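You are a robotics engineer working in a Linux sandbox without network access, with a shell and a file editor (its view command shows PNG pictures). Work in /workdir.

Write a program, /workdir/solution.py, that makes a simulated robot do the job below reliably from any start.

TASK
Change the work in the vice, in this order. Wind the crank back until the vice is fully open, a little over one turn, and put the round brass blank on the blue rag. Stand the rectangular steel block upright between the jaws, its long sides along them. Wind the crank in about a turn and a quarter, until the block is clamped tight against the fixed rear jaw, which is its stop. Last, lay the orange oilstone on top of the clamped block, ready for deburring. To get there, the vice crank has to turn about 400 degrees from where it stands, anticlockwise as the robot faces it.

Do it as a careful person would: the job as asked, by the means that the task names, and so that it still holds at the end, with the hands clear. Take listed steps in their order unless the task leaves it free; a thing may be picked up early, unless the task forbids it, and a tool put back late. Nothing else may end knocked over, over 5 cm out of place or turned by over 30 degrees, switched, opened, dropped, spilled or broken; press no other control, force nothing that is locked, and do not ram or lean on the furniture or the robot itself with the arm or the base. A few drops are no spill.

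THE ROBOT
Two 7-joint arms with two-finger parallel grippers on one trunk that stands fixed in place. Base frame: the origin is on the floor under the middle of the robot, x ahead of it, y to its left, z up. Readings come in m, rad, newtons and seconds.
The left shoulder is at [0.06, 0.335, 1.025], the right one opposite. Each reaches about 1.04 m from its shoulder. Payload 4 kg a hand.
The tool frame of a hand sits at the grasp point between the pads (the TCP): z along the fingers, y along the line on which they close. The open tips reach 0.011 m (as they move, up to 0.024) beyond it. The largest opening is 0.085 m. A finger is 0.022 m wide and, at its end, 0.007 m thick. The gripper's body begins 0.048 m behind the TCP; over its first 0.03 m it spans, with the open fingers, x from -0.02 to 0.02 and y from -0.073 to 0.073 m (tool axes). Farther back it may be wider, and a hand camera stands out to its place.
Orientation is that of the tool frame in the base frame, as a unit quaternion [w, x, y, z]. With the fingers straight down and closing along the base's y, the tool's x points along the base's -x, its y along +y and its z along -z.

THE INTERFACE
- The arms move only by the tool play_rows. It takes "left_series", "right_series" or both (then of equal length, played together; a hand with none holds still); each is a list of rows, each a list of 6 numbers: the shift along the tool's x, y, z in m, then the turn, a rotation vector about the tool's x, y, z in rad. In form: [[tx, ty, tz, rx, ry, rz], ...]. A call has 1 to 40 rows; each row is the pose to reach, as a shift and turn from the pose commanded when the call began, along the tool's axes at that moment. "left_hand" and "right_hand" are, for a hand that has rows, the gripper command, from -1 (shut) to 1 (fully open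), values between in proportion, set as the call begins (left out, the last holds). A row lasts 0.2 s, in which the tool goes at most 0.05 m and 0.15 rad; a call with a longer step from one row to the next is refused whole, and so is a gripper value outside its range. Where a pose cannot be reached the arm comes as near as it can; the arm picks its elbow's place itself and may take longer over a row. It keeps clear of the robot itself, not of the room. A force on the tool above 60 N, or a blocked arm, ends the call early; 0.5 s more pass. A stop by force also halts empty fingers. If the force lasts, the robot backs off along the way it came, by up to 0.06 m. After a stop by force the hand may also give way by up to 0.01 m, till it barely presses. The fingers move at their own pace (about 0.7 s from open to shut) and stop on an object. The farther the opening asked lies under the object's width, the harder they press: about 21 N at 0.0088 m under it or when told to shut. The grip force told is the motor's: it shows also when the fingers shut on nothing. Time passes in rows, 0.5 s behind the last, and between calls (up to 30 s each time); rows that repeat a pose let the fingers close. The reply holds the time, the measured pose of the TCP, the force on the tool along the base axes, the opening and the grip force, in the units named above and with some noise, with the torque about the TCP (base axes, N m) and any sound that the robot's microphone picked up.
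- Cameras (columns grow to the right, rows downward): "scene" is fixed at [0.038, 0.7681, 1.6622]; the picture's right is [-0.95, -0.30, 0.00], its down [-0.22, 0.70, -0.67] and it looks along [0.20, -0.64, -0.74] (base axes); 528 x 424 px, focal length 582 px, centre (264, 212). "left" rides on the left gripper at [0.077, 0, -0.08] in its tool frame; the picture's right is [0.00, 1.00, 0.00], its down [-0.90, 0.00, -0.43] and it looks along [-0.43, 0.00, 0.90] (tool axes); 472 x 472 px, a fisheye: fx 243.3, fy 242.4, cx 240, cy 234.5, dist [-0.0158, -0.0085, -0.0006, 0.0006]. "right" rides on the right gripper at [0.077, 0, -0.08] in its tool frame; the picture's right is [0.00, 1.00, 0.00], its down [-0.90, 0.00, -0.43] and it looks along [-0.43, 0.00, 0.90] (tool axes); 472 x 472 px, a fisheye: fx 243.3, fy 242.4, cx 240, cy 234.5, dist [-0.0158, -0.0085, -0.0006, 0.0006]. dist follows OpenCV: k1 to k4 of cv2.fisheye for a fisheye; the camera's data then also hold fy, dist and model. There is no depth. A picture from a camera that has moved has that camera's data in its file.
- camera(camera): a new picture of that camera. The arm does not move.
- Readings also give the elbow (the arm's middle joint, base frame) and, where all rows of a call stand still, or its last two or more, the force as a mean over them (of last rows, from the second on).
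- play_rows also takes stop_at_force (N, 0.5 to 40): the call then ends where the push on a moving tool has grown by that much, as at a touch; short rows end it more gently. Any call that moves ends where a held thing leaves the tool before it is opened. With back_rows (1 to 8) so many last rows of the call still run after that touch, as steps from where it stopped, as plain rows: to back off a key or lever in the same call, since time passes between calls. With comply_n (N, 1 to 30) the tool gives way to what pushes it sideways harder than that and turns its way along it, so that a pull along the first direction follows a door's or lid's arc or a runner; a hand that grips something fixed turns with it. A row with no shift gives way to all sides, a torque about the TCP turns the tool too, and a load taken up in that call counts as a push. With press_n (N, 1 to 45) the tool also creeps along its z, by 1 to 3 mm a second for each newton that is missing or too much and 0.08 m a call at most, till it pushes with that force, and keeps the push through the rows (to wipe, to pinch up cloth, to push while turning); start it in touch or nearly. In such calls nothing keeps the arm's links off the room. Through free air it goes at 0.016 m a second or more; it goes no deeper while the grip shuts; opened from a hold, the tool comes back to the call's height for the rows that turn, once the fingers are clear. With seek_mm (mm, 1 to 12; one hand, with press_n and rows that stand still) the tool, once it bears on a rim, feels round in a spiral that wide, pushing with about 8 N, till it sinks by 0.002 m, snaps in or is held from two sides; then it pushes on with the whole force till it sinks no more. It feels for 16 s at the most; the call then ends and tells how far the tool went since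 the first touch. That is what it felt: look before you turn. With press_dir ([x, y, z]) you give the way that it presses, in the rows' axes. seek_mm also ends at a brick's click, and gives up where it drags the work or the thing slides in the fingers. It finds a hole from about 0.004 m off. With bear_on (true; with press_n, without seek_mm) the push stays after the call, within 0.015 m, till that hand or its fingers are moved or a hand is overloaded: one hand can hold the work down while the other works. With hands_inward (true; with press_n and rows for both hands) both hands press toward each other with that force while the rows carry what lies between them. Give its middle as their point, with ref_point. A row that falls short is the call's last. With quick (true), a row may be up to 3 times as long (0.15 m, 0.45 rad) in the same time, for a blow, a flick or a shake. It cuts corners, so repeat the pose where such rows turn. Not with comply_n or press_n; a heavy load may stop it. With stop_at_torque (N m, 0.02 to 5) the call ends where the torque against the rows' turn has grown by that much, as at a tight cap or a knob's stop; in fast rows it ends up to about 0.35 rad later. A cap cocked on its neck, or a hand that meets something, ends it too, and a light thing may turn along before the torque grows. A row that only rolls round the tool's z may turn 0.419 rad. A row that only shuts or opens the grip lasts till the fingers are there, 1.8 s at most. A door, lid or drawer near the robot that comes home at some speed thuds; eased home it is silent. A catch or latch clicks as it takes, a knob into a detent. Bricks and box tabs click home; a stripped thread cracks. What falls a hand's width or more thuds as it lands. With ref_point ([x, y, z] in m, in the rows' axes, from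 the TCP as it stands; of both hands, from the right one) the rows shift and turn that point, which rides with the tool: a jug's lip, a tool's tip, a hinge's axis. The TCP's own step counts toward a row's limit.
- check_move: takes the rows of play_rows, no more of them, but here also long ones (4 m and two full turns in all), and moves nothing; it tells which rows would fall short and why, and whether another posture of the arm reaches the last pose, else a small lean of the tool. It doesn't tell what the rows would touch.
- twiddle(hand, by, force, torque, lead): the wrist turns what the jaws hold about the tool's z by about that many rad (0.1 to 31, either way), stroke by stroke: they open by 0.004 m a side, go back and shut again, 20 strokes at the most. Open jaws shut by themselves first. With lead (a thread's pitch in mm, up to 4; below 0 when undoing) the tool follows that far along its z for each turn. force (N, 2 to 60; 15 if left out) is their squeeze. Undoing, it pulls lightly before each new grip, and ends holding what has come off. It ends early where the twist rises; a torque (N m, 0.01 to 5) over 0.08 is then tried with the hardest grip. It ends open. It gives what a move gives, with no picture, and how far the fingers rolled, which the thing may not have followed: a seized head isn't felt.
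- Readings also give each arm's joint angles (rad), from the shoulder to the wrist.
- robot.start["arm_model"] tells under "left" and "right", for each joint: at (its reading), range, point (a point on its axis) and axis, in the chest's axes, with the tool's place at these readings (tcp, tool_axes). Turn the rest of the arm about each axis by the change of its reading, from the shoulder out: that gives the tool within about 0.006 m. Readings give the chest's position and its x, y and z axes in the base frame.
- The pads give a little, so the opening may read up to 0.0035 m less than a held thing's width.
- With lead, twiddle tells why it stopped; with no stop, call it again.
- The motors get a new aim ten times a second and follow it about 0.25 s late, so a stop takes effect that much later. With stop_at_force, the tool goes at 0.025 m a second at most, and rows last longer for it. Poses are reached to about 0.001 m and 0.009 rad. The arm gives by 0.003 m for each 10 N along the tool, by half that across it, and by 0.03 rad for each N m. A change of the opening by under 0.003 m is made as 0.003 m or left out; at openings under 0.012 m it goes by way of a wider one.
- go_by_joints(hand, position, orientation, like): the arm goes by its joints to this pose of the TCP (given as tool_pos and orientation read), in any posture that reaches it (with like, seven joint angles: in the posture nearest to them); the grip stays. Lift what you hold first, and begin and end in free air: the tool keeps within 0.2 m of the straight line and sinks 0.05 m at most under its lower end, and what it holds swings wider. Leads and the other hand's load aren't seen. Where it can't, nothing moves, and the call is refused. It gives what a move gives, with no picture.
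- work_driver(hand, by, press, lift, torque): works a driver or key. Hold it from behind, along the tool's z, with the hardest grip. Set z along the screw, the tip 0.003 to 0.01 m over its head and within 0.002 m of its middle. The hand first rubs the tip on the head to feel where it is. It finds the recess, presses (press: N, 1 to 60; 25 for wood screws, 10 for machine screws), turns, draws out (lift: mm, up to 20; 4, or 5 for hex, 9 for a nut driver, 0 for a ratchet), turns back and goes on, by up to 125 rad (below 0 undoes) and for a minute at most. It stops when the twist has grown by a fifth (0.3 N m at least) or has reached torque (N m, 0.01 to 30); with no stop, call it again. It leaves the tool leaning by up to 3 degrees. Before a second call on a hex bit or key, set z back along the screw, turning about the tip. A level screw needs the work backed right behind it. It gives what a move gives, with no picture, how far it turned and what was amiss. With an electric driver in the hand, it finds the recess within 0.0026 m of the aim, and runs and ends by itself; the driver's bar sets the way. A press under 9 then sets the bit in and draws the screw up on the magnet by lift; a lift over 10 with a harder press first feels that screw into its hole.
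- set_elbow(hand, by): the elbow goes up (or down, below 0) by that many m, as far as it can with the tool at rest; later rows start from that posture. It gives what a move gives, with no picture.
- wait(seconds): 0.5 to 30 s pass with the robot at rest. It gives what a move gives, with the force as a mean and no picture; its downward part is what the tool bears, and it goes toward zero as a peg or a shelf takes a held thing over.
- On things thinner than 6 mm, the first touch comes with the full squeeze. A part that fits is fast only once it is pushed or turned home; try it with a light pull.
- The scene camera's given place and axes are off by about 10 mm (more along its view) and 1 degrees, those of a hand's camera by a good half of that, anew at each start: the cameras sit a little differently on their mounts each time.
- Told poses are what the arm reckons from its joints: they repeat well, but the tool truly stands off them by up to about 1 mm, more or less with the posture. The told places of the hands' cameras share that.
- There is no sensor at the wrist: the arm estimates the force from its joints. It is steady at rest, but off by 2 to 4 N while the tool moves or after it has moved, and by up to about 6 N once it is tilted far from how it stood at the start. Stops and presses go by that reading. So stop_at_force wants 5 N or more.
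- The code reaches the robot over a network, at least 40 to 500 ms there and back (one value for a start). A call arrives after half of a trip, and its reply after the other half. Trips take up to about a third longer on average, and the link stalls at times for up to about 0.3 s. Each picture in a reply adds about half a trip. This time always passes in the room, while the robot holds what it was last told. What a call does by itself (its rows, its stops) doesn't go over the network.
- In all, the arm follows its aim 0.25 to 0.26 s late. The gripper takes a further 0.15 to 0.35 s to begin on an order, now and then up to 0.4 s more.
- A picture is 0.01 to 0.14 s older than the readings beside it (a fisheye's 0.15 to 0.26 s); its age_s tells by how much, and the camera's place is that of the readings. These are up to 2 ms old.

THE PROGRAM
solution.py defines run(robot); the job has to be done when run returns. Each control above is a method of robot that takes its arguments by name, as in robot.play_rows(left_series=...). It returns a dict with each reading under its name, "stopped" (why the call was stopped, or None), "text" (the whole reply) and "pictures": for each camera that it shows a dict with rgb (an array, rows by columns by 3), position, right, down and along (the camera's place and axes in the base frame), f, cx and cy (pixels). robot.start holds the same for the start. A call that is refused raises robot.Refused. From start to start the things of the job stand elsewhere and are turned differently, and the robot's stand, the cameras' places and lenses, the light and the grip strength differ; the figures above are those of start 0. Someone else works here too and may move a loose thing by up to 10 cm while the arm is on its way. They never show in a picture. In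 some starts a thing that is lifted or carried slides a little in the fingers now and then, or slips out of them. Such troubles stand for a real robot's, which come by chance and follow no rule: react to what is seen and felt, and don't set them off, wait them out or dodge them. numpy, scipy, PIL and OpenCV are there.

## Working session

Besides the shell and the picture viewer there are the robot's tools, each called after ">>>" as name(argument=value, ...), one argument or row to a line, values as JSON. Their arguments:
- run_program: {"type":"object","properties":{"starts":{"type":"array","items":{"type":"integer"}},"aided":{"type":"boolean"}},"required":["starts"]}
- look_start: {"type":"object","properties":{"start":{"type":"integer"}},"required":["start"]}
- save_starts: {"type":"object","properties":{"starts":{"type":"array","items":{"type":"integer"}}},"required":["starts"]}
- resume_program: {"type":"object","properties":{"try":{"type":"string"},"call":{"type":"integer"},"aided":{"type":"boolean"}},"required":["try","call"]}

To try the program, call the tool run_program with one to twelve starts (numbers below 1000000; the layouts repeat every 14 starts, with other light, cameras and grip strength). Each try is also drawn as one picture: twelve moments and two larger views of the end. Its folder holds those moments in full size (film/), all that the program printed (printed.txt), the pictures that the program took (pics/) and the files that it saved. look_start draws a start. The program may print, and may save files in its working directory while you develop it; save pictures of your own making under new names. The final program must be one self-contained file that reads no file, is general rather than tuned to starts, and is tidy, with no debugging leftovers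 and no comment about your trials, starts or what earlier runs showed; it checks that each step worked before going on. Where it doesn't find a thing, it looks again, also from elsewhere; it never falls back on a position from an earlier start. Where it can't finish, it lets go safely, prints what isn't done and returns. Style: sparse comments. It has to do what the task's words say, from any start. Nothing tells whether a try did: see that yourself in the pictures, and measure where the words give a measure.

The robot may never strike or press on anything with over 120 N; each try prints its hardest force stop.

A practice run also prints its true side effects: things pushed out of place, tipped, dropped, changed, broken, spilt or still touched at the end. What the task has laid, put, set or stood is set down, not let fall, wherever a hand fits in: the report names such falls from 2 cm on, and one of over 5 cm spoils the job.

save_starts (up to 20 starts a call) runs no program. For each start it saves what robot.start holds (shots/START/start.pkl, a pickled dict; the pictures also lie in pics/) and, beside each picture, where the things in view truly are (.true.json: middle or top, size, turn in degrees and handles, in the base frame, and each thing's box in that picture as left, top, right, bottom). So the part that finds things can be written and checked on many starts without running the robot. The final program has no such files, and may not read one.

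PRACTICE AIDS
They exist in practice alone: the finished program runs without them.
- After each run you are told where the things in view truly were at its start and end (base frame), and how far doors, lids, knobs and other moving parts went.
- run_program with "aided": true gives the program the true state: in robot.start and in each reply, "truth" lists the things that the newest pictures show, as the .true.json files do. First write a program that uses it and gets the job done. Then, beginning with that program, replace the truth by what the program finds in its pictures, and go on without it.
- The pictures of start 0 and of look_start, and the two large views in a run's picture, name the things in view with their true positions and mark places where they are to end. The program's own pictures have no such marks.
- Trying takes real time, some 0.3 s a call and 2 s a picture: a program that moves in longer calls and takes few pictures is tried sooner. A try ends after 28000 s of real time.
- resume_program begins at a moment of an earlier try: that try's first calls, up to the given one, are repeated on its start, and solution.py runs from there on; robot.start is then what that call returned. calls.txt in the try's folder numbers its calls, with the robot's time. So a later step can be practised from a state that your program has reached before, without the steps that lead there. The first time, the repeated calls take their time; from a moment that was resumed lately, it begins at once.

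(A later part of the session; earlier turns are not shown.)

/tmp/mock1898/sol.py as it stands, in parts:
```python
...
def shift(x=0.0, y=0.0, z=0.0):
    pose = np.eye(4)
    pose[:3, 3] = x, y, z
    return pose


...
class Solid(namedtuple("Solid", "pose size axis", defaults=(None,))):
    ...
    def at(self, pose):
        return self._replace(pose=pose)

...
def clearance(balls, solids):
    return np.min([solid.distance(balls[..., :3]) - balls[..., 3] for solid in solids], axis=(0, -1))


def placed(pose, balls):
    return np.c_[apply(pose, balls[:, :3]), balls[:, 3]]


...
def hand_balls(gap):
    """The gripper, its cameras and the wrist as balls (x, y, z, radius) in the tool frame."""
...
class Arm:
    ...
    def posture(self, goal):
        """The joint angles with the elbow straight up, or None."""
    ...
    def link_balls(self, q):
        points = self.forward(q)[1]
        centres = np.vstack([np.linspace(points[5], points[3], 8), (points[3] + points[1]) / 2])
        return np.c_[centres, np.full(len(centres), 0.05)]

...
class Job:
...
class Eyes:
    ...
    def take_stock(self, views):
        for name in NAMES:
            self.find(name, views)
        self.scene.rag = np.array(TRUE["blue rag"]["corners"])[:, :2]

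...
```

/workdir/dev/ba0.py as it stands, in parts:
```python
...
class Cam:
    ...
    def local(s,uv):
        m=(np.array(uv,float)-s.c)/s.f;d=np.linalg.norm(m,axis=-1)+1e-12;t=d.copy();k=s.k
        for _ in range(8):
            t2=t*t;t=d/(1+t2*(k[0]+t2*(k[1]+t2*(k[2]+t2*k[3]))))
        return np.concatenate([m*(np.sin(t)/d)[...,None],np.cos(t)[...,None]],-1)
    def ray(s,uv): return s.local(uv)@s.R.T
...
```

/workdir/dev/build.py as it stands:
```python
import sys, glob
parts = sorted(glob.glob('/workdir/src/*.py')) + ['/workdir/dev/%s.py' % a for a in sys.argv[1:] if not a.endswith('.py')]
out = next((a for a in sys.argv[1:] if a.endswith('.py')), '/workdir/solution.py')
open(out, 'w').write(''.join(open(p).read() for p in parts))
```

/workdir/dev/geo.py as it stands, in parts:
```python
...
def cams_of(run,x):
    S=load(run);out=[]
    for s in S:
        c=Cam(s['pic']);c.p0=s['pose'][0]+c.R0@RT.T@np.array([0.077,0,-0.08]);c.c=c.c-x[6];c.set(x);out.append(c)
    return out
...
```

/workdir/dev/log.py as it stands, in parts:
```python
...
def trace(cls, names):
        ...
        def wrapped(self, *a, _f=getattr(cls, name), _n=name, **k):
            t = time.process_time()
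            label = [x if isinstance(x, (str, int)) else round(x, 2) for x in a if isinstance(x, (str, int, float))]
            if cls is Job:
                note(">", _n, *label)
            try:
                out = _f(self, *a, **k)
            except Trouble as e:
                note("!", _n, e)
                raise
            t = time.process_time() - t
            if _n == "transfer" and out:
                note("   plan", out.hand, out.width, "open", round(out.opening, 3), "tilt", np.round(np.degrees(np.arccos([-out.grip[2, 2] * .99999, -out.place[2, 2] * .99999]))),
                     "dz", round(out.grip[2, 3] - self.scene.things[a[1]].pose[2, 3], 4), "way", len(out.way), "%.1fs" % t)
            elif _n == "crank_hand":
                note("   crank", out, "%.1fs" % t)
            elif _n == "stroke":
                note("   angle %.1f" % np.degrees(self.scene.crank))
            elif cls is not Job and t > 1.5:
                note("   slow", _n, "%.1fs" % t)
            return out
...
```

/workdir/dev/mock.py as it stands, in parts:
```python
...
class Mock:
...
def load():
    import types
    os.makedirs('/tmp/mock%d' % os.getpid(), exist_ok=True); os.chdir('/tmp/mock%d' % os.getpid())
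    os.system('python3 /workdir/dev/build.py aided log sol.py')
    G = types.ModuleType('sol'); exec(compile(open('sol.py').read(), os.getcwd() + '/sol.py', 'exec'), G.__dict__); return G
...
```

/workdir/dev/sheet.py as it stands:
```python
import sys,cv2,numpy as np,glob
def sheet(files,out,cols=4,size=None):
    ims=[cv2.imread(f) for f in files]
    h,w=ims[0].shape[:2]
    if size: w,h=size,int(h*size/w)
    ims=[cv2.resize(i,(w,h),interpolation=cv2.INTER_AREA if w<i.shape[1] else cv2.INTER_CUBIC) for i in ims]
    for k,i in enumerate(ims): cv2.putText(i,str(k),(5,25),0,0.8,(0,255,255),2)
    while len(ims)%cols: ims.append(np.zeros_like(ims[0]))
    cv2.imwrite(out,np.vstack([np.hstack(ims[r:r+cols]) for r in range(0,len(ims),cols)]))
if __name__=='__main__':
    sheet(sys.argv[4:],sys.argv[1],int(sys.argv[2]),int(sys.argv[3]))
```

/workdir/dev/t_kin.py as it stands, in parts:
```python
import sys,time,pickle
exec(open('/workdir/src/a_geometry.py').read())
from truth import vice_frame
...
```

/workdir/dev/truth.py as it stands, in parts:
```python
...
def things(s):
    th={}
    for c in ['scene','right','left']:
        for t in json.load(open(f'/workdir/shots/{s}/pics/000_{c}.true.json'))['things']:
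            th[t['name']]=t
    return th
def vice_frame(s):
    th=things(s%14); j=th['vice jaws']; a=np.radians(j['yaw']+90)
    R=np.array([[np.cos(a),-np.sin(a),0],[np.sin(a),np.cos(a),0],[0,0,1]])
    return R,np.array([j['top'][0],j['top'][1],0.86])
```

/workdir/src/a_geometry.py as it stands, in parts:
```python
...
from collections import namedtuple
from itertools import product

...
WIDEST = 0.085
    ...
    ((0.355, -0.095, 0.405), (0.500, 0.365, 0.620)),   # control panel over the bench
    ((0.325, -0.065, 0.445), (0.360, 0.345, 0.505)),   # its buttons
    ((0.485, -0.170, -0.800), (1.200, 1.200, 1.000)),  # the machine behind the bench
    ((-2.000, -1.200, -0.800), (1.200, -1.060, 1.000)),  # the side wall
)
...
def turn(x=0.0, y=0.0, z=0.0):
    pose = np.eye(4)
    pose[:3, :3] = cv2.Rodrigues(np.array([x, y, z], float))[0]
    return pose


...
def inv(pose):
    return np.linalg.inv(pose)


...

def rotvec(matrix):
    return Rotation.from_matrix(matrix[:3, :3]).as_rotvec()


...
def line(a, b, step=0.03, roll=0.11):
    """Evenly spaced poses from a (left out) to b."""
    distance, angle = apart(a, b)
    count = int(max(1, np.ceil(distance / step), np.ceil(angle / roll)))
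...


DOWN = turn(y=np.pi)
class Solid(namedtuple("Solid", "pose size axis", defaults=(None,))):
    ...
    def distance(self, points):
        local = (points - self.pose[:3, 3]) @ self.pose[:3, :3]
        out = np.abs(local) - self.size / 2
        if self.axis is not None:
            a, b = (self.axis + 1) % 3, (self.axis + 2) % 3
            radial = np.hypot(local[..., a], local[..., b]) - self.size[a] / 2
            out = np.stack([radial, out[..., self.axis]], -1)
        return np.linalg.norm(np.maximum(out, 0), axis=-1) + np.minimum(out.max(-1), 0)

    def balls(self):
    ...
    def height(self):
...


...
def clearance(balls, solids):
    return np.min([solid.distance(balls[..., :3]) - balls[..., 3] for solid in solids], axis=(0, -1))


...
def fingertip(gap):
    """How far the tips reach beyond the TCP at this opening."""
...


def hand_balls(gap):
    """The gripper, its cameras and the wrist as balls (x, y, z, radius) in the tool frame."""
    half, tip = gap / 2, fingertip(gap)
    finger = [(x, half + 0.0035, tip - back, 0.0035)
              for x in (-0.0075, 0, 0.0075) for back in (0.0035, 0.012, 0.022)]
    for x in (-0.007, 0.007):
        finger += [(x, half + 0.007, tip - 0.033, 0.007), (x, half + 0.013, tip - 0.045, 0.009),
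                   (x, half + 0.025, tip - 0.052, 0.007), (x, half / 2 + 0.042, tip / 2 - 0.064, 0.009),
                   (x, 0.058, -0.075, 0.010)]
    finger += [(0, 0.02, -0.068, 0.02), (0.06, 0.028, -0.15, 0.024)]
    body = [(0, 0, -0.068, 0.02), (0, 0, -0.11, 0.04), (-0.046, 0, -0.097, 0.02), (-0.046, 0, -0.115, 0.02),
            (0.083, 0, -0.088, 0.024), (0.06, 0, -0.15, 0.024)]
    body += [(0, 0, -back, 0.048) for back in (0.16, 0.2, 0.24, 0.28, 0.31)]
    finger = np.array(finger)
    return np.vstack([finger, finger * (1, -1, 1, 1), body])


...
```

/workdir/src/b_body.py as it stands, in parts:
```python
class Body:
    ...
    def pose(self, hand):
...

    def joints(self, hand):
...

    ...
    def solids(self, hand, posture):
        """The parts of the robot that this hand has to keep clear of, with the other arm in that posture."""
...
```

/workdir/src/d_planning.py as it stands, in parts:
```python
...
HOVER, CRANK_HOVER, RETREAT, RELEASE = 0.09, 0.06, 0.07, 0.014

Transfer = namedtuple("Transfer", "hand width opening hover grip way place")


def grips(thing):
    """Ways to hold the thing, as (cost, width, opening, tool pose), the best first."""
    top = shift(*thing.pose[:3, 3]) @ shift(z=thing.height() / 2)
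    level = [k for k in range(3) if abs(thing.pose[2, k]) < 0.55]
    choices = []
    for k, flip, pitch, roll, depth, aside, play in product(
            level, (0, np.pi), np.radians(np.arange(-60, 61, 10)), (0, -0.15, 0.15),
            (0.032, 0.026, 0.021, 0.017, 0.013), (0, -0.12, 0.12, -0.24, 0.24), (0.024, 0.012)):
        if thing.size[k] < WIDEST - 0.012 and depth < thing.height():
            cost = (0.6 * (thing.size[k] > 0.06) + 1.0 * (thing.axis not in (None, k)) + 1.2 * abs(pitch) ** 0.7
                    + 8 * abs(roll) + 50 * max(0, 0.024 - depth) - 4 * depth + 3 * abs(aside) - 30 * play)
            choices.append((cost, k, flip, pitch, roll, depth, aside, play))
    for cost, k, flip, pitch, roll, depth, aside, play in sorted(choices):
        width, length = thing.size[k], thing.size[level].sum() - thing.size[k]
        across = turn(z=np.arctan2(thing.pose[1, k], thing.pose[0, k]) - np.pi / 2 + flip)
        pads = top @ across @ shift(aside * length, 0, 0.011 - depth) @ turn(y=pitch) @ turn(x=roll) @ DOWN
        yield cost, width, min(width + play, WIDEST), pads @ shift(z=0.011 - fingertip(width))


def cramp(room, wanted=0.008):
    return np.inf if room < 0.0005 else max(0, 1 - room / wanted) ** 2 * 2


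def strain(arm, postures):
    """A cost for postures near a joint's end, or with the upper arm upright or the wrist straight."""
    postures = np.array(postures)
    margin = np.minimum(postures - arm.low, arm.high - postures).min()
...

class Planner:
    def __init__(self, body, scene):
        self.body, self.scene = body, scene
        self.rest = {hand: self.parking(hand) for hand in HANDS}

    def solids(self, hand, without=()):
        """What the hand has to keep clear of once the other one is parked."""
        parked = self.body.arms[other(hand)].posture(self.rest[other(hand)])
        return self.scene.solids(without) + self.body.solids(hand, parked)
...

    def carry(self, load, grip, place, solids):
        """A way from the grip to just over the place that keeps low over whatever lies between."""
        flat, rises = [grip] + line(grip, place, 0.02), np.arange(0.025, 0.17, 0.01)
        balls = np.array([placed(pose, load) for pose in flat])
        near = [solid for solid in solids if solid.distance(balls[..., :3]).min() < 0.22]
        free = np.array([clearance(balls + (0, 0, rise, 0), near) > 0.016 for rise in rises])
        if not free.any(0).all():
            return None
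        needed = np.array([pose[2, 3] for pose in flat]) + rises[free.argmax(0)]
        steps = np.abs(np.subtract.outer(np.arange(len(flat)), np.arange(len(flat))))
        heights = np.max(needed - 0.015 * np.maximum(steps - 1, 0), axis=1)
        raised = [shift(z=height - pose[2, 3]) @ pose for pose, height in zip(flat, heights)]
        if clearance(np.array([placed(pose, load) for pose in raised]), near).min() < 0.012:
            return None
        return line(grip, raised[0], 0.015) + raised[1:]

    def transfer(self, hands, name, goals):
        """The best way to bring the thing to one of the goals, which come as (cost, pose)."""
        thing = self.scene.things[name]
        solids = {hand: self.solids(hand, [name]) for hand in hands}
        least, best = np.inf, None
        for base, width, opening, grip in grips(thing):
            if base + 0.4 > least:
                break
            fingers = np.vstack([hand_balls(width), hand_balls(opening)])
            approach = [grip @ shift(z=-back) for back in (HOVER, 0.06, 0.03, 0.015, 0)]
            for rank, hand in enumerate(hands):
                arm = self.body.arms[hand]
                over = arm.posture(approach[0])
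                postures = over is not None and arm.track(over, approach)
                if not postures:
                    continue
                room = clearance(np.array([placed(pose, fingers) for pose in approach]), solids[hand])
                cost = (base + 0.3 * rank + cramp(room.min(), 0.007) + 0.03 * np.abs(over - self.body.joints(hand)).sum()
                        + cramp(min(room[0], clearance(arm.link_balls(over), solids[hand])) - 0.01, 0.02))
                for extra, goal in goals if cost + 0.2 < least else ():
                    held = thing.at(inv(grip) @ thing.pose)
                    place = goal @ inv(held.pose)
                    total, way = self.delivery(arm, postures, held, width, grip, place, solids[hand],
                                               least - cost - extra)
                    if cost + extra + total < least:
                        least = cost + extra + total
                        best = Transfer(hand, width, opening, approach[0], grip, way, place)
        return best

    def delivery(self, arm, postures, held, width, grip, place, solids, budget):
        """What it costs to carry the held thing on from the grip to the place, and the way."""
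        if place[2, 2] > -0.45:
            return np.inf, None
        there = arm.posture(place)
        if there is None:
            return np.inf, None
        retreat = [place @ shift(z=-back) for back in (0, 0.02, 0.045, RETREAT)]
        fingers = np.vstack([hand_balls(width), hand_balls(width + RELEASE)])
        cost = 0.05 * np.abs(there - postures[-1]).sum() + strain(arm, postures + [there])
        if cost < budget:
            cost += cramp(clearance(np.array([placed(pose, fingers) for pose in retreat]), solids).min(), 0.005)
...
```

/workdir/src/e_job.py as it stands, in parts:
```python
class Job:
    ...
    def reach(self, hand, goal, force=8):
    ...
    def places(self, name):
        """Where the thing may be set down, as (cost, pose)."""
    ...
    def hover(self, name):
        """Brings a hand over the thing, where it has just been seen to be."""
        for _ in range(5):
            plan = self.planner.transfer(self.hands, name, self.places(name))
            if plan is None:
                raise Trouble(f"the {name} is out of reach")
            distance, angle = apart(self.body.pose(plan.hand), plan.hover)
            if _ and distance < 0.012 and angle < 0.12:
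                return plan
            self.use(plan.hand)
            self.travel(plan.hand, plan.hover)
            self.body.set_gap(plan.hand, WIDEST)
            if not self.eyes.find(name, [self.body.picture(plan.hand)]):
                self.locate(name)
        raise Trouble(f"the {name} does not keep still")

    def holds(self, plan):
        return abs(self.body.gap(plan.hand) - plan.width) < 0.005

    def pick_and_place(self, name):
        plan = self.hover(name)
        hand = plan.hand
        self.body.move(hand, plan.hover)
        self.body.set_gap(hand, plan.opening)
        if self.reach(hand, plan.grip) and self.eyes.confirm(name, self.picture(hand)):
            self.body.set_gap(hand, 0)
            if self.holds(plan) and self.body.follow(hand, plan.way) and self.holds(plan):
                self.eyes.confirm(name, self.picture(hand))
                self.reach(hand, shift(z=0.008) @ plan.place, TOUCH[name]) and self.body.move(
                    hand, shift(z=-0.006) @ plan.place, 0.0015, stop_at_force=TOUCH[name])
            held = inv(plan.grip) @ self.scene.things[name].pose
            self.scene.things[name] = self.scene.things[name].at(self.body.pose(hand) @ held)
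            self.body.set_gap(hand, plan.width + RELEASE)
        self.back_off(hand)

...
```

View /workdir/dev/s.png

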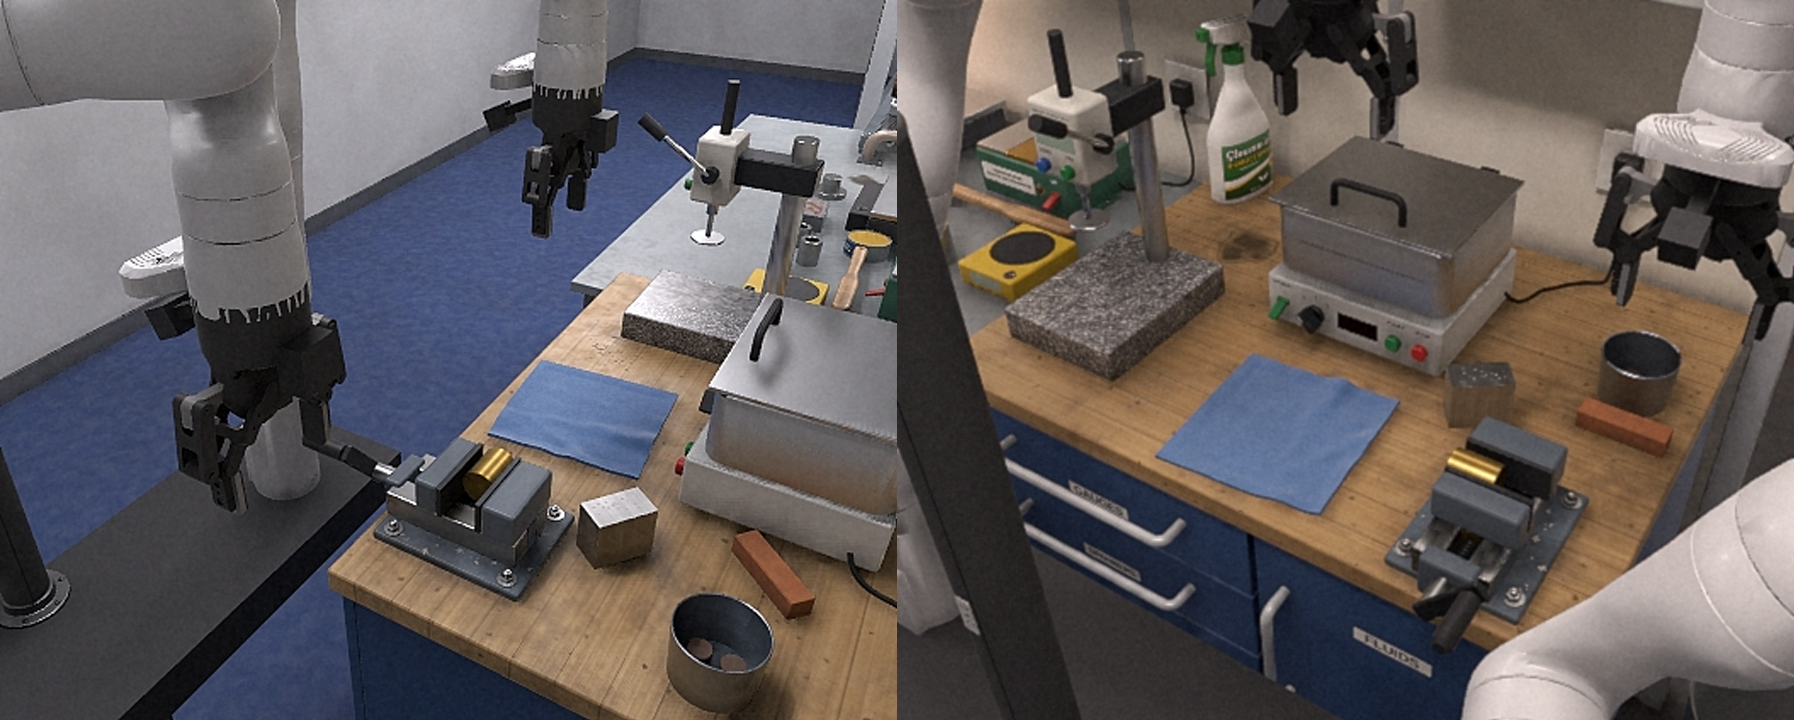

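```bash
cd /workdir && cat > dev/t_why.py <<'E'
import sys; sys.path.insert(0,'/workdir/dev')
from mock import *
np.set_printoptions(linewidth=200,precision=3,suppress=True)
G=load(); n=int(sys.argv[1]); name=sys.argv[2]; hand=sys.argv[3]
m=Mock(G,n); J=G.Job(m); J.scene.vice=m.vice; J.planner=G.Planner(J.body,J.scene); J.eyes.take_stock([])
if name=='stone': J.scene.things['block']=J.scene.things['block'].at(J.places('block')[0][1]); del J.scene.things['blank']
thing=J.scene.things[name]; solids=J.planner.solids(hand,[name]); arm=J.body.arms[hand]
k=0
for g in G.grips(thing):
    base,width,opening,grip=g[:4]
    approach=[grip@G.shift(z=-b) for b in (0.09,0.06,0.03,0)]
    q=arm.posture(approach[0])
    if q is None: continue
    f=np.vstack([G.hand_balls(width),G.hand_balls(opening)])
    rooms=np.array([[G.clearance(G.placed(p,f),[s]) for s in solids] for p in approach])
    lr=G.clearance(arm.link_balls(q),solids)
    if rooms.min()>float(sys.argv[4]):
        print('%.2f'%base,opening,'z',m.vice[:3,:3].T@grip[:3,2],'x',m.vice[:3,:3].T@grip[:3,0],rooms.min(1),rooms.argmin(1),'%.3f'%lr,q); k+=1
        if k>14: break
E
python3 dev/t_why.py 12 stone left -0.01;  python3 dev/t_why.py 12 stone left 0.0
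```

```text
-0.29 0.052000000000000005 z [-0.  0. -1.] x [ 0.743 -0.669 -0.   ] [-0.006 -0.009 -0.009 -0.009] [2 2 2 2] -0.007 [-0.067  0.848  0.     0.774  0.     1.519  0.8  ]
-0.08 0.052000000000000005 z [-0.  0. -1.] x [ 0.743 -0.669 -0.   ] [-0.007 -0.009 -0.009 -0.009] [6 2 2 2] -0.009 [-0.067  0.847  0.     0.763  0.     1.531  0.8  ]
0.06 0.052000000000000005 z [ 0.129 -0.116 -0.985] x [ 0.732 -0.659  0.174] [-0.008 -0.01  -0.006 -0.003] [2 2 2 2] 0.028 [-0.124  0.751  0.     0.986 -0.137  1.293  0.888]
0.07 0.04 z [-0.  0. -1.] x [ 0.743 -0.669 -0.   ] [-0.005 -0.009 -0.009 -0.009] [6 2 2 2] -0.007 [-0.067  0.848  0.     0.774  0.     1.519  0.8  ]
0.14 0.052000000000000005 z [-0.  0. -1.] x [ 0.743 -0.669 -0.   ] [-0.008 -0.009 -0.009 -0.009] [6 2 2 2] -0.010 [-0.067  0.847  0.     0.751  0.     1.544  0.8  ]
0.28 0.052000000000000005 z [ 0.129 -0.116 -0.985] x [ 0.732 -0.659  0.174] [-0.008 -0.01  -0.006 -0.003] [2 2 2 2] 0.027 [-0.124  0.749  0.     0.976 -0.137  1.304  0.886]
0.28 0.04 z [-0.  0. -1.] x [ 0.743 -0.669 -0.   ] [-0.007 -0.009 -0.009 -0.009] [6 2 2 2] -0.009 [-0.067  0.847  0.     0.763  0.     1.531  0.8  ]
0.42 0.052000000000000005 z [ 0.129 -0.116 -0.985] x [ 0.732 -0.659  0.174] [ 0.    -0.002  0.002  0.002] [2 2 2 0] 0.020 [-0.109  0.774  0.     0.942 -0.134  1.312  0.869]
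0.42 0.04 z [ 0.129 -0.116 -0.985] x [ 0.732 -0.659  0.174] [-0.005 -0.01  -0.006 -0.003] [2 2 2 2] 0.028 [-0.124  0.751  0.     0.986 -0.137  1.293  0.888]
0.49 0.052000000000000005 z [ 0.129 -0.116 -0.985] x [ 0.732 -0.659  0.174] [-0.008 -0.01  -0.006 -0.003] [2 2 2 2] 0.026 [-0.124  0.747  0.     0.967 -0.136  1.315  0.885]
0.50 0.04 z [-0.  0. -1.] x [ 0.743 -0.669 -0.   ] [-0.008 -0.009 -0.009 -0.009] [6 2 2 2] -0.010 [-0.067  0.847  0.     0.751  0.     1.544  0.8  ]
0.55 0.052000000000000005 z [ 0.1    0.111 -0.989] x [ 0.743 -0.669 -0.   ] [0.02  0.016 0.013 0.   ] [2 2 2 0] 0.025 [0.02  0.747 0.    0.988 0.117 1.31  0.689]
0.64 0.052000000000000005 z [ 0.129 -0.116 -0.985] x [ 0.732 -0.659  0.174] [ 0.    -0.002  0.002  0.005] [2 2 2 2] 0.019 [-0.109  0.772  0.     0.932 -0.134  1.323  0.868]
0.64 0.04 z [ 0.129 -0.116 -0.985] x [ 0.732 -0.659  0.174] [-0.005 -0.01  -0.006 -0.003] [2 2 2 2] 0.027 [-0.124  0.749  0.     0.976 -0.137  1.304  0.886]
0.76 0.052000000000000005 z [ 0.1    0.111 -0.989] x [ 0.743 -0.669 -0.   ] [0.021 0.016 0.013 0.004] [2 2 2 0] 0.024 [0.02  0.745 0.    0.979 0.117 1.321 0.69 ]
0.55 0.052000000000000005 z [ 0.1    0.111 -0.989] x [ 0.743 -0.669 -0.   ] [0.02  0.016 0.013 0.   ] [2 2 2 0] 0.025 [0.02  0.747 0.    0.988 0.117 1.31  0.689]
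0.76 0.052000000000000005 z [ 0.1    0.111 -0.989] x [ 0.743 -0.669 -0.   ] [0.021 0.016 0.013 0.004] [2 2 2 0] 0.024 [0.02  0.745 0.    0.979 0.117 1.321 0.69 ]
0.91 0.04 z [ 0.1    0.111 -0.989] x [ 0.743 -0.669 -0.   ] [0.022 0.016 0.013 0.   ] [2 2 2 0] 0.025 [0.02  0.747 0.    0.988 0.117 1.31  0.689]
0.91 0.052000000000000005 z [ 0.1    0.111 -0.989] x [ 0.743 -0.669 -0.   ] [0.018 0.024 0.021 0.   ] [6 2 2 0] 0.016 [0.033 0.773 0.    0.937 0.118 1.336 0.679]
0.91 0.052000000000000005 z [ 0.1    0.111 -0.989] x [ 0.743 -0.669 -0.   ] [0.012 0.008 0.005 0.   ] [2 2 2 0] 0.033 [0.006 0.722 0.    1.036 0.117 1.286 0.7  ]
0.98 0.052000000000000005 z [ 0.1    0.111 -0.989] x [ 0.743 -0.669 -0.   ] [0.022 0.016 0.013 0.008] [2 2 2 0] 0.023 [0.02  0.743 0.    0.969 0.117 1.332 0.691]
1.12 0.052000000000000005 z [ 0.1    0.111 -0.989] x [ 0.743 -0.669 -0.   ] [0.017 0.024 0.021 0.004] [6 2 2 0] 0.015 [0.033 0.771 0.    0.928 0.117 1.347 0.68 ]
1.12 0.052000000000000005 z [ 0.1    0.111 -0.989] x [ 0.743 -0.669 -0.   ] [0.013 0.008 0.005 0.001] [2 2 2 2] 0.032 [0.006 0.72  0.    1.027 0.116 1.297 0.701]
1.12 0.04 z [ 0.1    0.111 -0.989] x [ 0.743 -0.669 -0.   ] [0.023 0.016 0.013 0.004] [2 2 2 0] 0.024 [0.02  0.745 0.    0.979 0.117 1.321 0.69 ]
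1.27 0.052000000000000005 z [ 0.1    0.111 -0.989] x [-0.743  0.669 -0.   ] [0.01  0.011 0.008 0.   ] [6 2 2 0] 0.008 [ 0.045  0.801  0.     0.883  0.118  1.364 -2.472]
1.27 0.052000000000000005 z [ 0.1    0.111 -0.989] x [ 0.743 -0.669 -0.   ] [0.01  0.024 0.029 0.   ] [6 6 2 0] 0.008 [0.045 0.801 0.    0.884 0.118 1.363 0.669]
1.27 0.04 z [ 0.1    0.111 -0.989] x [ 0.743 -0.669 -0.   ] [0.018 0.024 0.021 0.   ] [6 2 2 0] 0.016 [0.033 0.773 0.    0.937 0.118 1.336 0.679]
1.27 0.04 z [ 0.1    0.111 -0.989] x [ 0.743 -0.669 -0.   ] [0.014 0.008 0.005 0.   ] [2 2 2 0] 0.033 [0.006 0.722 0.    1.036 0.117 1.286 0.7  ]
1.34 0.052000000000000005 z [ 0.1    0.111 -0.989] x [ 0.743 -0.669 -0.   ] [0.016 0.024 0.021 0.008] [6 2 2 0] 0.014 [0.033 0.77  0.    0.918 0.117 1.358 0.681]
1.34 0.052000000000000005 z [ 0.1    0.111 -0.989] x [ 0.743 -0.669 -0.   ] [0.015 0.008 0.005 0.001] [2 2 2 2] 0.032 [0.006 0.718 0.    1.017 0.116 1.308 0.702]
```

```bash
cd /workdir && python3 dev/sheet.py dev/s.png 3 630 $(ls runs/006_start3/pics/*right.png | tail -6)
```

```text
(no output)
```

View /workdir/dev/s.png

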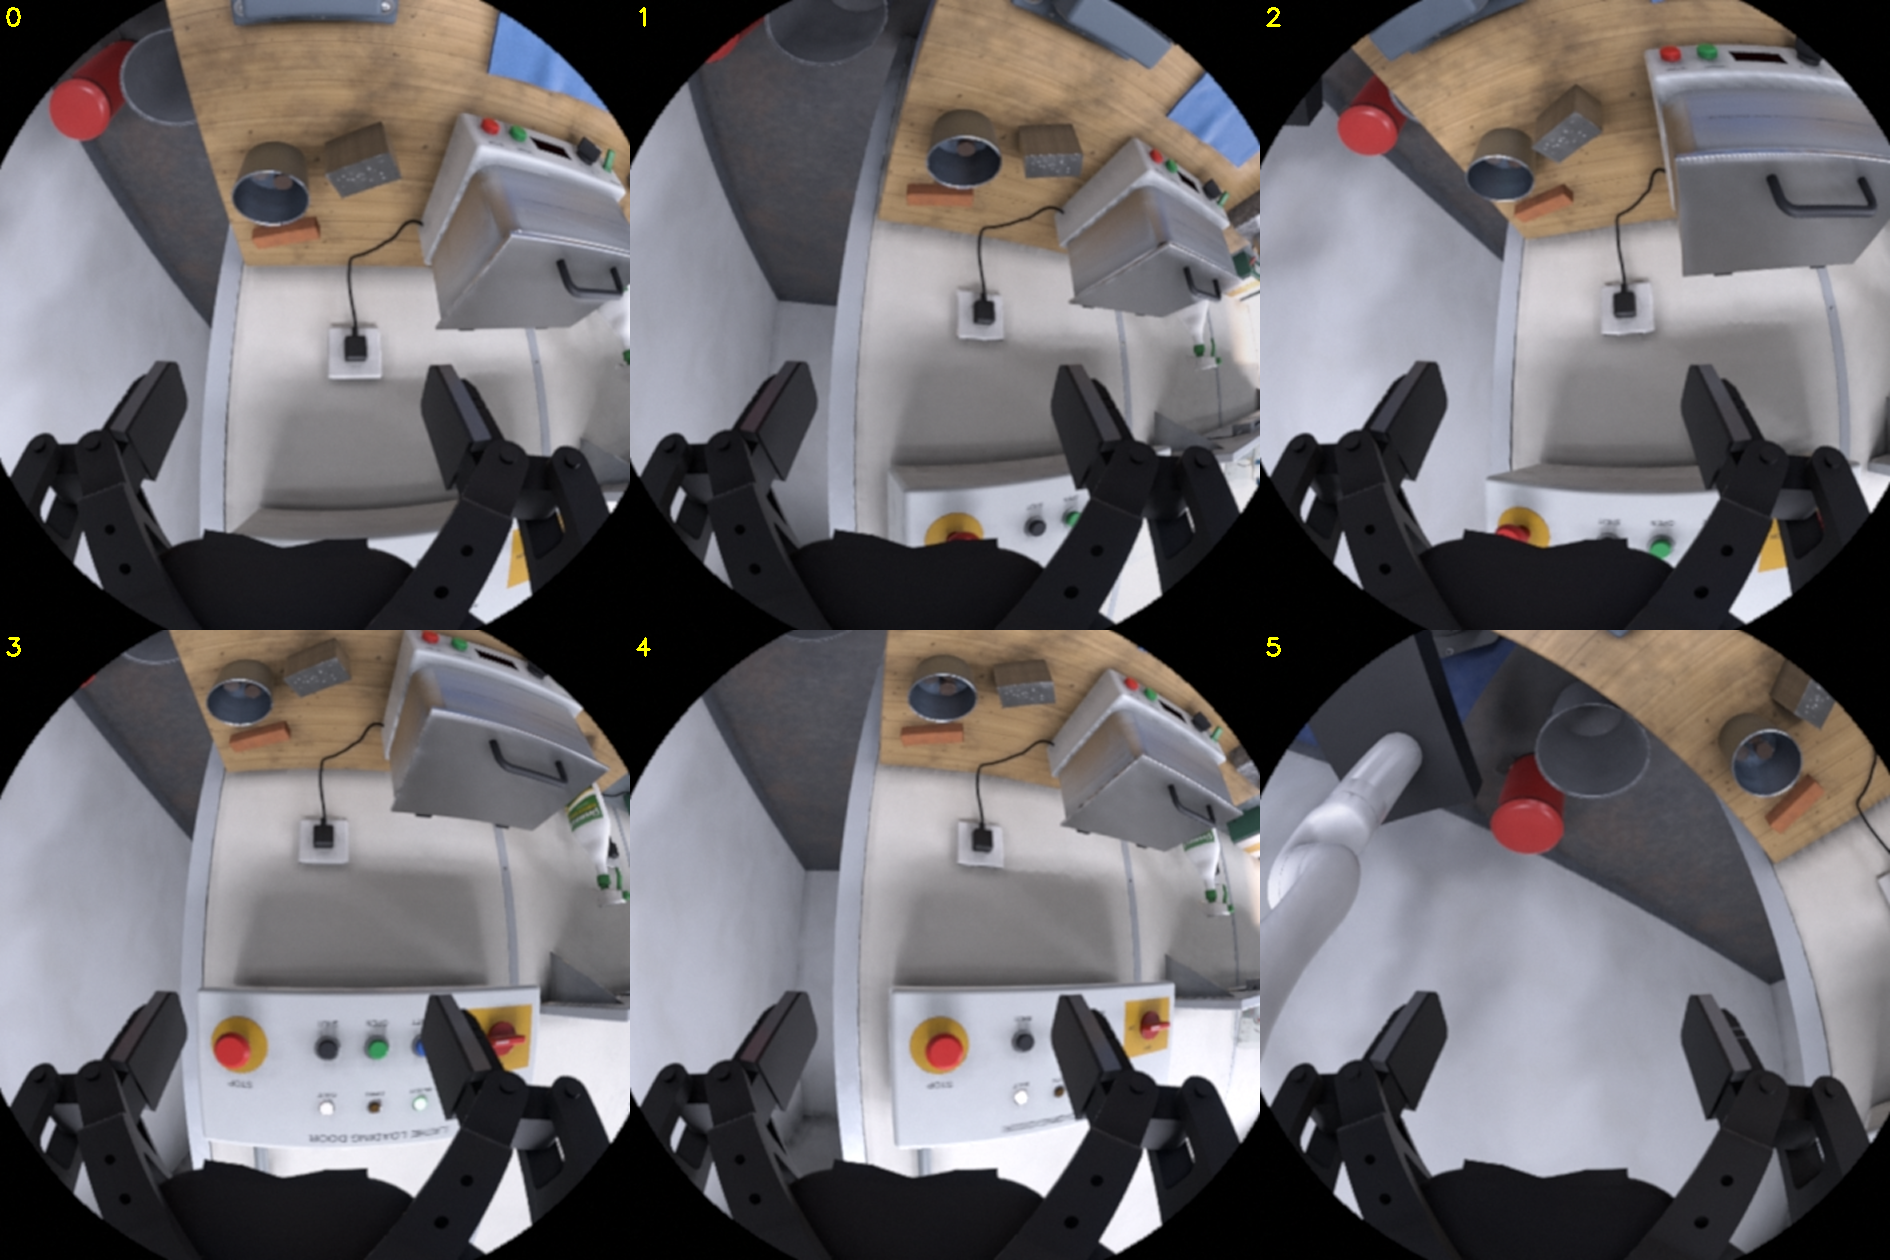

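```bash
cd /workdir && python3 - <<'E'
p='src/d_planning.py'; s=open(p).read()
a=s.index('def grips(thing)'); b=s.index('def cramp(')
s=s[:a]+'''def grips(thing):
    """Ways to hold the thing, the best first."""
    top = shift(*thing.pose[:3, 3]) @ shift(z=thing.height() / 2)
    level = [k for k in range(3) if abs(thing.pose[2, k]) < 0.55]
    choices = []
    for k, flip, pitch, roll, depth, aside, play in product(
            level, (0, np.pi), np.radians(np.arange(-60, 61, 10)), (0, -0.15, 0.15, -0.3, 0.3),
            (0.032, 0.021, 0.017, 0.013), (0, -0.13, 0.13, -0.26, 0.26), (0.024, 0.012)):
        if thing.size[k] < WIDEST - 0.012 and depth < thing.height():
            cost = (0.6 * (thing.size[k] > 0.06) + 1.0 * (thing.axis not in (None, k)) + 1.2 * abs(pitch) ** 0.7
                    + 6 * abs(roll) + 50 * max(0, 0.024 - depth) + 3 * abs(aside) + 30 * (0.024 - play))
            choices.append((cost, k, flip, pitch, roll, depth, aside, play))
    for cost, k, flip, pitch, roll, depth, aside, play in sorted(choices):
        width, length = thing.size[k], thing.size[level].sum() - thing.size[k]
        across = turn(z=np.arctan2(thing.pose[1, k], thing.pose[0, k]) - np.pi / 2 + flip)
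        pads = top @ across @ shift(aside * length, 0, 0.011 - depth) @ turn(y=pitch)
        tool = DOWN @ shift(z=0.011 - fingertip(width))
        yield Grip(cost, width, min(width + play, WIDEST), pads @ turn(x=roll) @ tool,
                   thing.at(inv(pads @ tool) @ thing.pose))


def within(solids, point, distance):
    return [solid for solid in solids if solid.distance(point) < distance]


'''+s[b:]
s=s.replace('''Transfer = namedtuple("Transfer", "hand width opening hover grip way place")''','''Grip = namedtuple("Grip", "cost width opening pose held")
Transfer = namedtuple("Transfer", "hand grip way place")''')
a=s.index('    def carry(')
s=s[:a]+'''    def transfer(self, hands, name, goals):
        """The best way to bring the thing to one of the goals, which come as (cost, pose)."""
        thing = self.scene.things[name]
        solids = {hand: self.solids(hand, [name]) for hand in hands}
        close = within(self.scene.solids([name]), thing.pose[:3, 3], 0.13)
        least, best = np.inf, None
        for grip in grips(thing):
            if grip.cost + 0.5 > least:
                break
            fingers = np.vstack([hand_balls(grip.width), hand_balls(grip.opening)])
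            if grip.cost + 0.5 + cramp(clearance(placed(grip.pose, fingers), close), 0.007) >= least:
                continue
            approach = [grip.pose @ shift(z=-back) for back in (HOVER, 0.06, 0.03, 0.015, 0)]
            for rank, hand in enumerate(hands):
                arm = self.body.arms[hand]
                over = arm.posture(approach[0])
                if over is None:
                    continue
                room = clearance(np.array([placed(pose, fingers) for pose in approach]), solids[hand])
                cost = (grip.cost + 0.3 * rank + 0.03 * np.abs(over - self.body.joints(hand)).sum()
                        + cramp(room.min(), 0.007)
                        + cramp(min(room[0], clearance(arm.link_balls(over), solids[hand])) - 0.008, 0.02))
                postures = cost + 0.2 < least and arm.track(over, approach)
                for extra, goal in goals if postures else ():
                    place = goal @ inv(grip.held.pose)
                    more, way = self.delivery(arm, postures, grip, place, solids[hand], least - cost - extra)
                    if cost + extra + more < least:
                        least, best = cost + extra + more, Transfer(hand, grip, way, place)
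        return best

    def delivery(self, arm, postures, grip, place, solids, budget):
        """What it costs to carry the held thing on to the place, and the way there."""
        there = arm.posture(place) if place[2, 2] < -0.45 else None
        if there is None:
            return np.inf, None
        cost = 0.05 * np.abs(there - postures[-1]).sum() + strain(arm, postures + [there])
        retreat = [place @ shift(z=-back) for back in (0, 0.02, 0.045, RETREAT)]
        if cost < budget:
            fingers = np.vstack([hand_balls(grip.width), hand_balls(grip.width + RELEASE)])
            cost += cramp(clearance(np.array([placed(pose, fingers) for pose in retreat]), solids).min(), 0.005)
        for delay in (0, 0.4) if cost < budget and arm.track(there, retreat) else ():
            way = carry(grip, place, delay, solids)
            track = way and arm.track(postures[-1], way + retreat)
            if track:
                room = clearance(np.array([arm.link_balls(posture) for posture in track]), solids).min()
                if room > 0.012:
                    climb = max(pose[2, 3] for pose in way) - max(grip.pose[2, 3], place[2, 3])
                    return cost + cramp(room - 0.008, 0.02) + strain(arm, track) + 8 * max(0, climb - 0.07), way
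        return np.inf, None
'''
s=s.replace('''class Planner:''','''def carry(grip, place, delay, solids):
    """A way from the grip to just over the place that keeps low, and turns only after that part of it."""
    load = np.vstack([hand_balls(grip.width), placed(grip.held.pose, grip.held.balls())])
    turning = shift(*delay * (place - grip.pose)[:3, 3]) @ grip.pose
    flat = [grip.pose] + (line(grip.pose, turning, 0.02) if delay else []) + line(turning, place, 0.02)
    balls, rises = np.array([placed(pose, load) for pose in flat]), np.arange(0.02, 0.16, 0.012)
    near = [solid for solid in solids if solid.distance(balls[..., :3]).min() < 0.2]
    index = np.arange(len(flat))
    wanted = np.minimum(0.005 + 0.003 * np.minimum(index, index[::-1]), 0.015)
    needed = np.full(len(flat), np.inf)
    for rise in rises:
        left = np.flatnonzero(np.isinf(needed))
        if len(left):
            free = left[clearance(balls[left] + (0, 0, rise, 0), near) > wanted[left]]
            needed[free] = [flat[k][2, 3] + rise + 0.008 for k in free]
    if np.isinf(needed).any():
        return None
    heights = np.max(needed - 0.015 * np.maximum(np.abs(index - index[:, None]) - 1, 0), axis=1)
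    raised = [shift(z=height - pose[2, 3]) @ pose for pose, height in zip(flat, heights)]
    if np.any(clearance(np.array([placed(pose, load) for pose in raised]), near) < 0.7 * wanted):
        return None
    return line(grip.pose, raised[0], 0.015) + raised[1:]


class Planner:''')
open(p,'w').write(s)

p='src/a_geometry.py'; s=open(p).read()
s=s.replace("def hand_balls(gap):","@lru_cache(64)\ndef hand_balls(gap):").replace("from itertools","from functools import lru_cache\nfrom itertools")
s=s.replace('''def rotvec(matrix):
    return Rotation.from_matrix(matrix[:3, :3]).as_rotvec()''','''def rotvec(matrix):
    return cv2.Rodrigues(matrix[:3, :3])[0].ravel()''')
s=s.replace('''    return np.min([solid.distance(balls[..., :3]) - balls[..., 3] for solid in solids], axis=(0, -1))''','''    centres = np.ascontiguousarray(balls[..., :3])
    return np.min(np.min([solid.distance(centres) for solid in solids], axis=0) - balls[..., 3], axis=-1)''')
s=s.replace('''        local = (points - self.pose[:3, 3]) @ self.pose[:3, :3]
        out = np.abs(local) - self.size / 2
        if self.axis is not None:
            a, b = (self.axis + 1) % 3, (self.axis + 2) % 3
            radial = np.hypot(local[..., a], local[..., b]) - self.size[a] / 2
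            out = np.stack([radial, out[..., self.axis]], -1)
        return np.linalg.norm(np.maximum(out, 0), axis=-1) + np.minimum(out.max(-1), 0)
''','''        local = self.pose[:3, :3].T @ (np.reshape(points, (-1, 3)) - self.pose[:3, 3]).T
        out = np.abs(local) - self.size[:, None] / 2
        if self.axis is not None:
            radial = np.hypot(local[self.axis - 1], local[self.axis - 2]) - self.size[self.axis - 1] / 2
            out = np.array([radial, out[self.axis]])
        distance = np.sqrt(np.sum(np.maximum(out, 0) ** 2, axis=0)) + np.minimum(out.max(0), 0)
        return distance.reshape(np.shape(points)[:-1])
''')
s=s.replace('''    ((0.325, -0.065, 0.445), (0.360, 0.345, 0.505)),   # its buttons
''','''    ((0.325, -0.065, 0.445), (0.360, 0.345, 0.505)),   # its buttons
    ((0.440, -0.010, 0.060), (0.490, 0.110, 0.190)),   # a plug in the wall
''')
open(p,'w').write(s)

p='src/e_job.py'; s=open(p).read()
s=s.replace("plan.hover","plan.grip.pose @ shift(z=-HOVER)").replace("plan.width","plan.grip.width").replace("plan.opening","plan.grip.opening")
s=s.replace("self.reach(hand, plan.grip)","self.reach(hand, plan.grip.pose)")
s=s.replace('''            held = inv(plan.grip) @ self.scene.things[name].pose
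            self.scene.things[name] = self.scene.things[name].at(self.body.pose(hand) @ held)
''','''            self.scene.things[name] = plan.grip.held.at(self.body.pose(hand) @ plan.grip.held.pose)
''')
open(p,'w').write(s)
p='dev/log.py'; s=open(p).read()
s=s.replace("out.width","out.grip.width").replace("out.opening","out.grip.opening").replace("out.grip[","out.grip.pose[").replace('"way", len(out.way)','"way", len(out.way), "cost %.2f" % out.grip.cost')
open(p,'w').write(s)
E
python3 - <<'E'
import cv2, numpy as np
from scipy.spatial.transform import Rotation as R
worst=0
rng=np.random.default_rng(0)
for k in range(20000):
    v=rng.normal(size=3); v/=np.linalg.norm(v); a=np.pi-10**rng.uniform(-9,0.49)
    M=R.from_rotvec(v*a).as_matrix(); w=cv2.Rodrigues(M)[0].ravel()
    worst=max(worst,np.abs(R.from_rotvec(w).as_matrix()-M).max())
print(worst)
E
cd /workdir/dev && python3 - <<'E'
from geo import *
cams=cams_of('../runs/006_start3',np.load('../runs/006_start3/fix1.npy'));Rv,o=vice_frame(3)
def tri(obs):
    A=np.zeros((3,3));b=np.zeros(3)
    for k,uv in obs:
        d=cams[k].ray((np.array(uv)+0.5)*472/630-0.5);P=np.eye(3)-np.outer(d,d);A+=P;b+=P@cams[k].p
    return ((np.linalg.solve(A,b)-o)@Rv).round(3)
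print('plug',tri([(8,(355,348)),(9,(983-630,313)),(10,(1624-1260,303)),(11,(323,836-630)),(12,(982-630,839-630))]))
print('black',tri([(9,(1035-630,526)),(11,(327,1048-630)),(12,(1023-630,1041-630))]))
print('estop',tri([(11,(231,1050-630)),(12,(945-630,1051-630))]))
print('green',tri([(10,(1661-1260,550)),(11,(377,1049-630))]))
E
cd /workdir; (python3 dev/mock.py 0 11 > /tmp/m1.txt 2>&1 &); python3 dev/mock.py 12 3 > /tmp/m2.txt 2>&1; sleep 3; cat /tmp/m1.txt /tmp/m2.txt | grep -v '^[0-9]*$' | grep -v crank
```

```text
1.874085009822765e-05
plug [0.496 0.06  0.158]
black [0.355 0.065 0.474]
estop [ 0.324 -0.034  0.474]
green [0.351 0.121 0.477]
== 0 12s /tmp/mock2068
   plan left 0.05 open 0.074 tilt [0. 0.] dz 0.0096 way 17 cost 0.00 1.1s
   plan left 0.04 open 0.064 tilt [0. 0.] dz 0.0322 way 12 cost 0.15 0.5s
   plan right 0.028 open 0.04 tilt [0. 0.] dz 0.0195 way 21 cost 1.10 0.2s
== 12 8s /tmp/mock2069
   plan left 0.05 open 0.074 tilt [0. 0.] dz 0.0096 way 17 cost 0.00 0.1s
   plan left 0.04 open 0.064 tilt [0. 0.] dz 0.0322 way 29 cost 0.15 0.1s
   plan left 0.028 open 0.052 tilt [9. 0.] dz 0.0233 way 20 cost 1.45 0.2s
== 3 11s /tmp/mock2069
   plan right 0.05 open 0.074 tilt [0. 0.] dz 0.0096 way 17 cost 0.00 0.1s
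   plan right 0.04 open 0.064 tilt [0. 0.] dz 0.0322 way 26 cost 0.15 0.2s
   plan right 0.028 open 0.052 tilt [22. 20.] dz 0.0225 way 40 cost 2.41 1.2s
```

```bash
cd /workdir && python3 - <<'E'
p='src/a_geometry.py'; s=open(p).read()
s=s.replace('''    ((0.325, -0.065, 0.445), (0.360, 0.345, 0.505)),   # its buttons
    ((0.440, -0.010, 0.060), (0.490, 0.110, 0.190)),   # a plug in the wall
''','''    ((0.342, -0.065, 0.445), (0.360, 0.345, 0.505)),   # its buttons
    ((0.318, -0.060, 0.448), (0.360, -0.008, 0.500)),  # its emergency stop
''')
open(p,'w').write(s)
E
cat /tmp/m1.txt | tail -8; python3 dev/build.py aided log
```

```text
   crank left 0.9s
   plan left 0.05 open 0.074 tilt [0. 0.] dz 0.0096 way 17 cost 0.00 0.1s
   plan left 0.04 open 0.064 tilt [0. 0.] dz 0.0322 way 15 cost 0.15 0.2s
   crank left 0.9s
   plan right 0.028 open 0.052 tilt [40. 40.] dz 0.0203 way 15 cost 2.26 1.0s
   plan right 0.028 open 0.052 tilt [30. 30.] dz 0.0217 way 15 cost 2.09 0.7s
30
66
```

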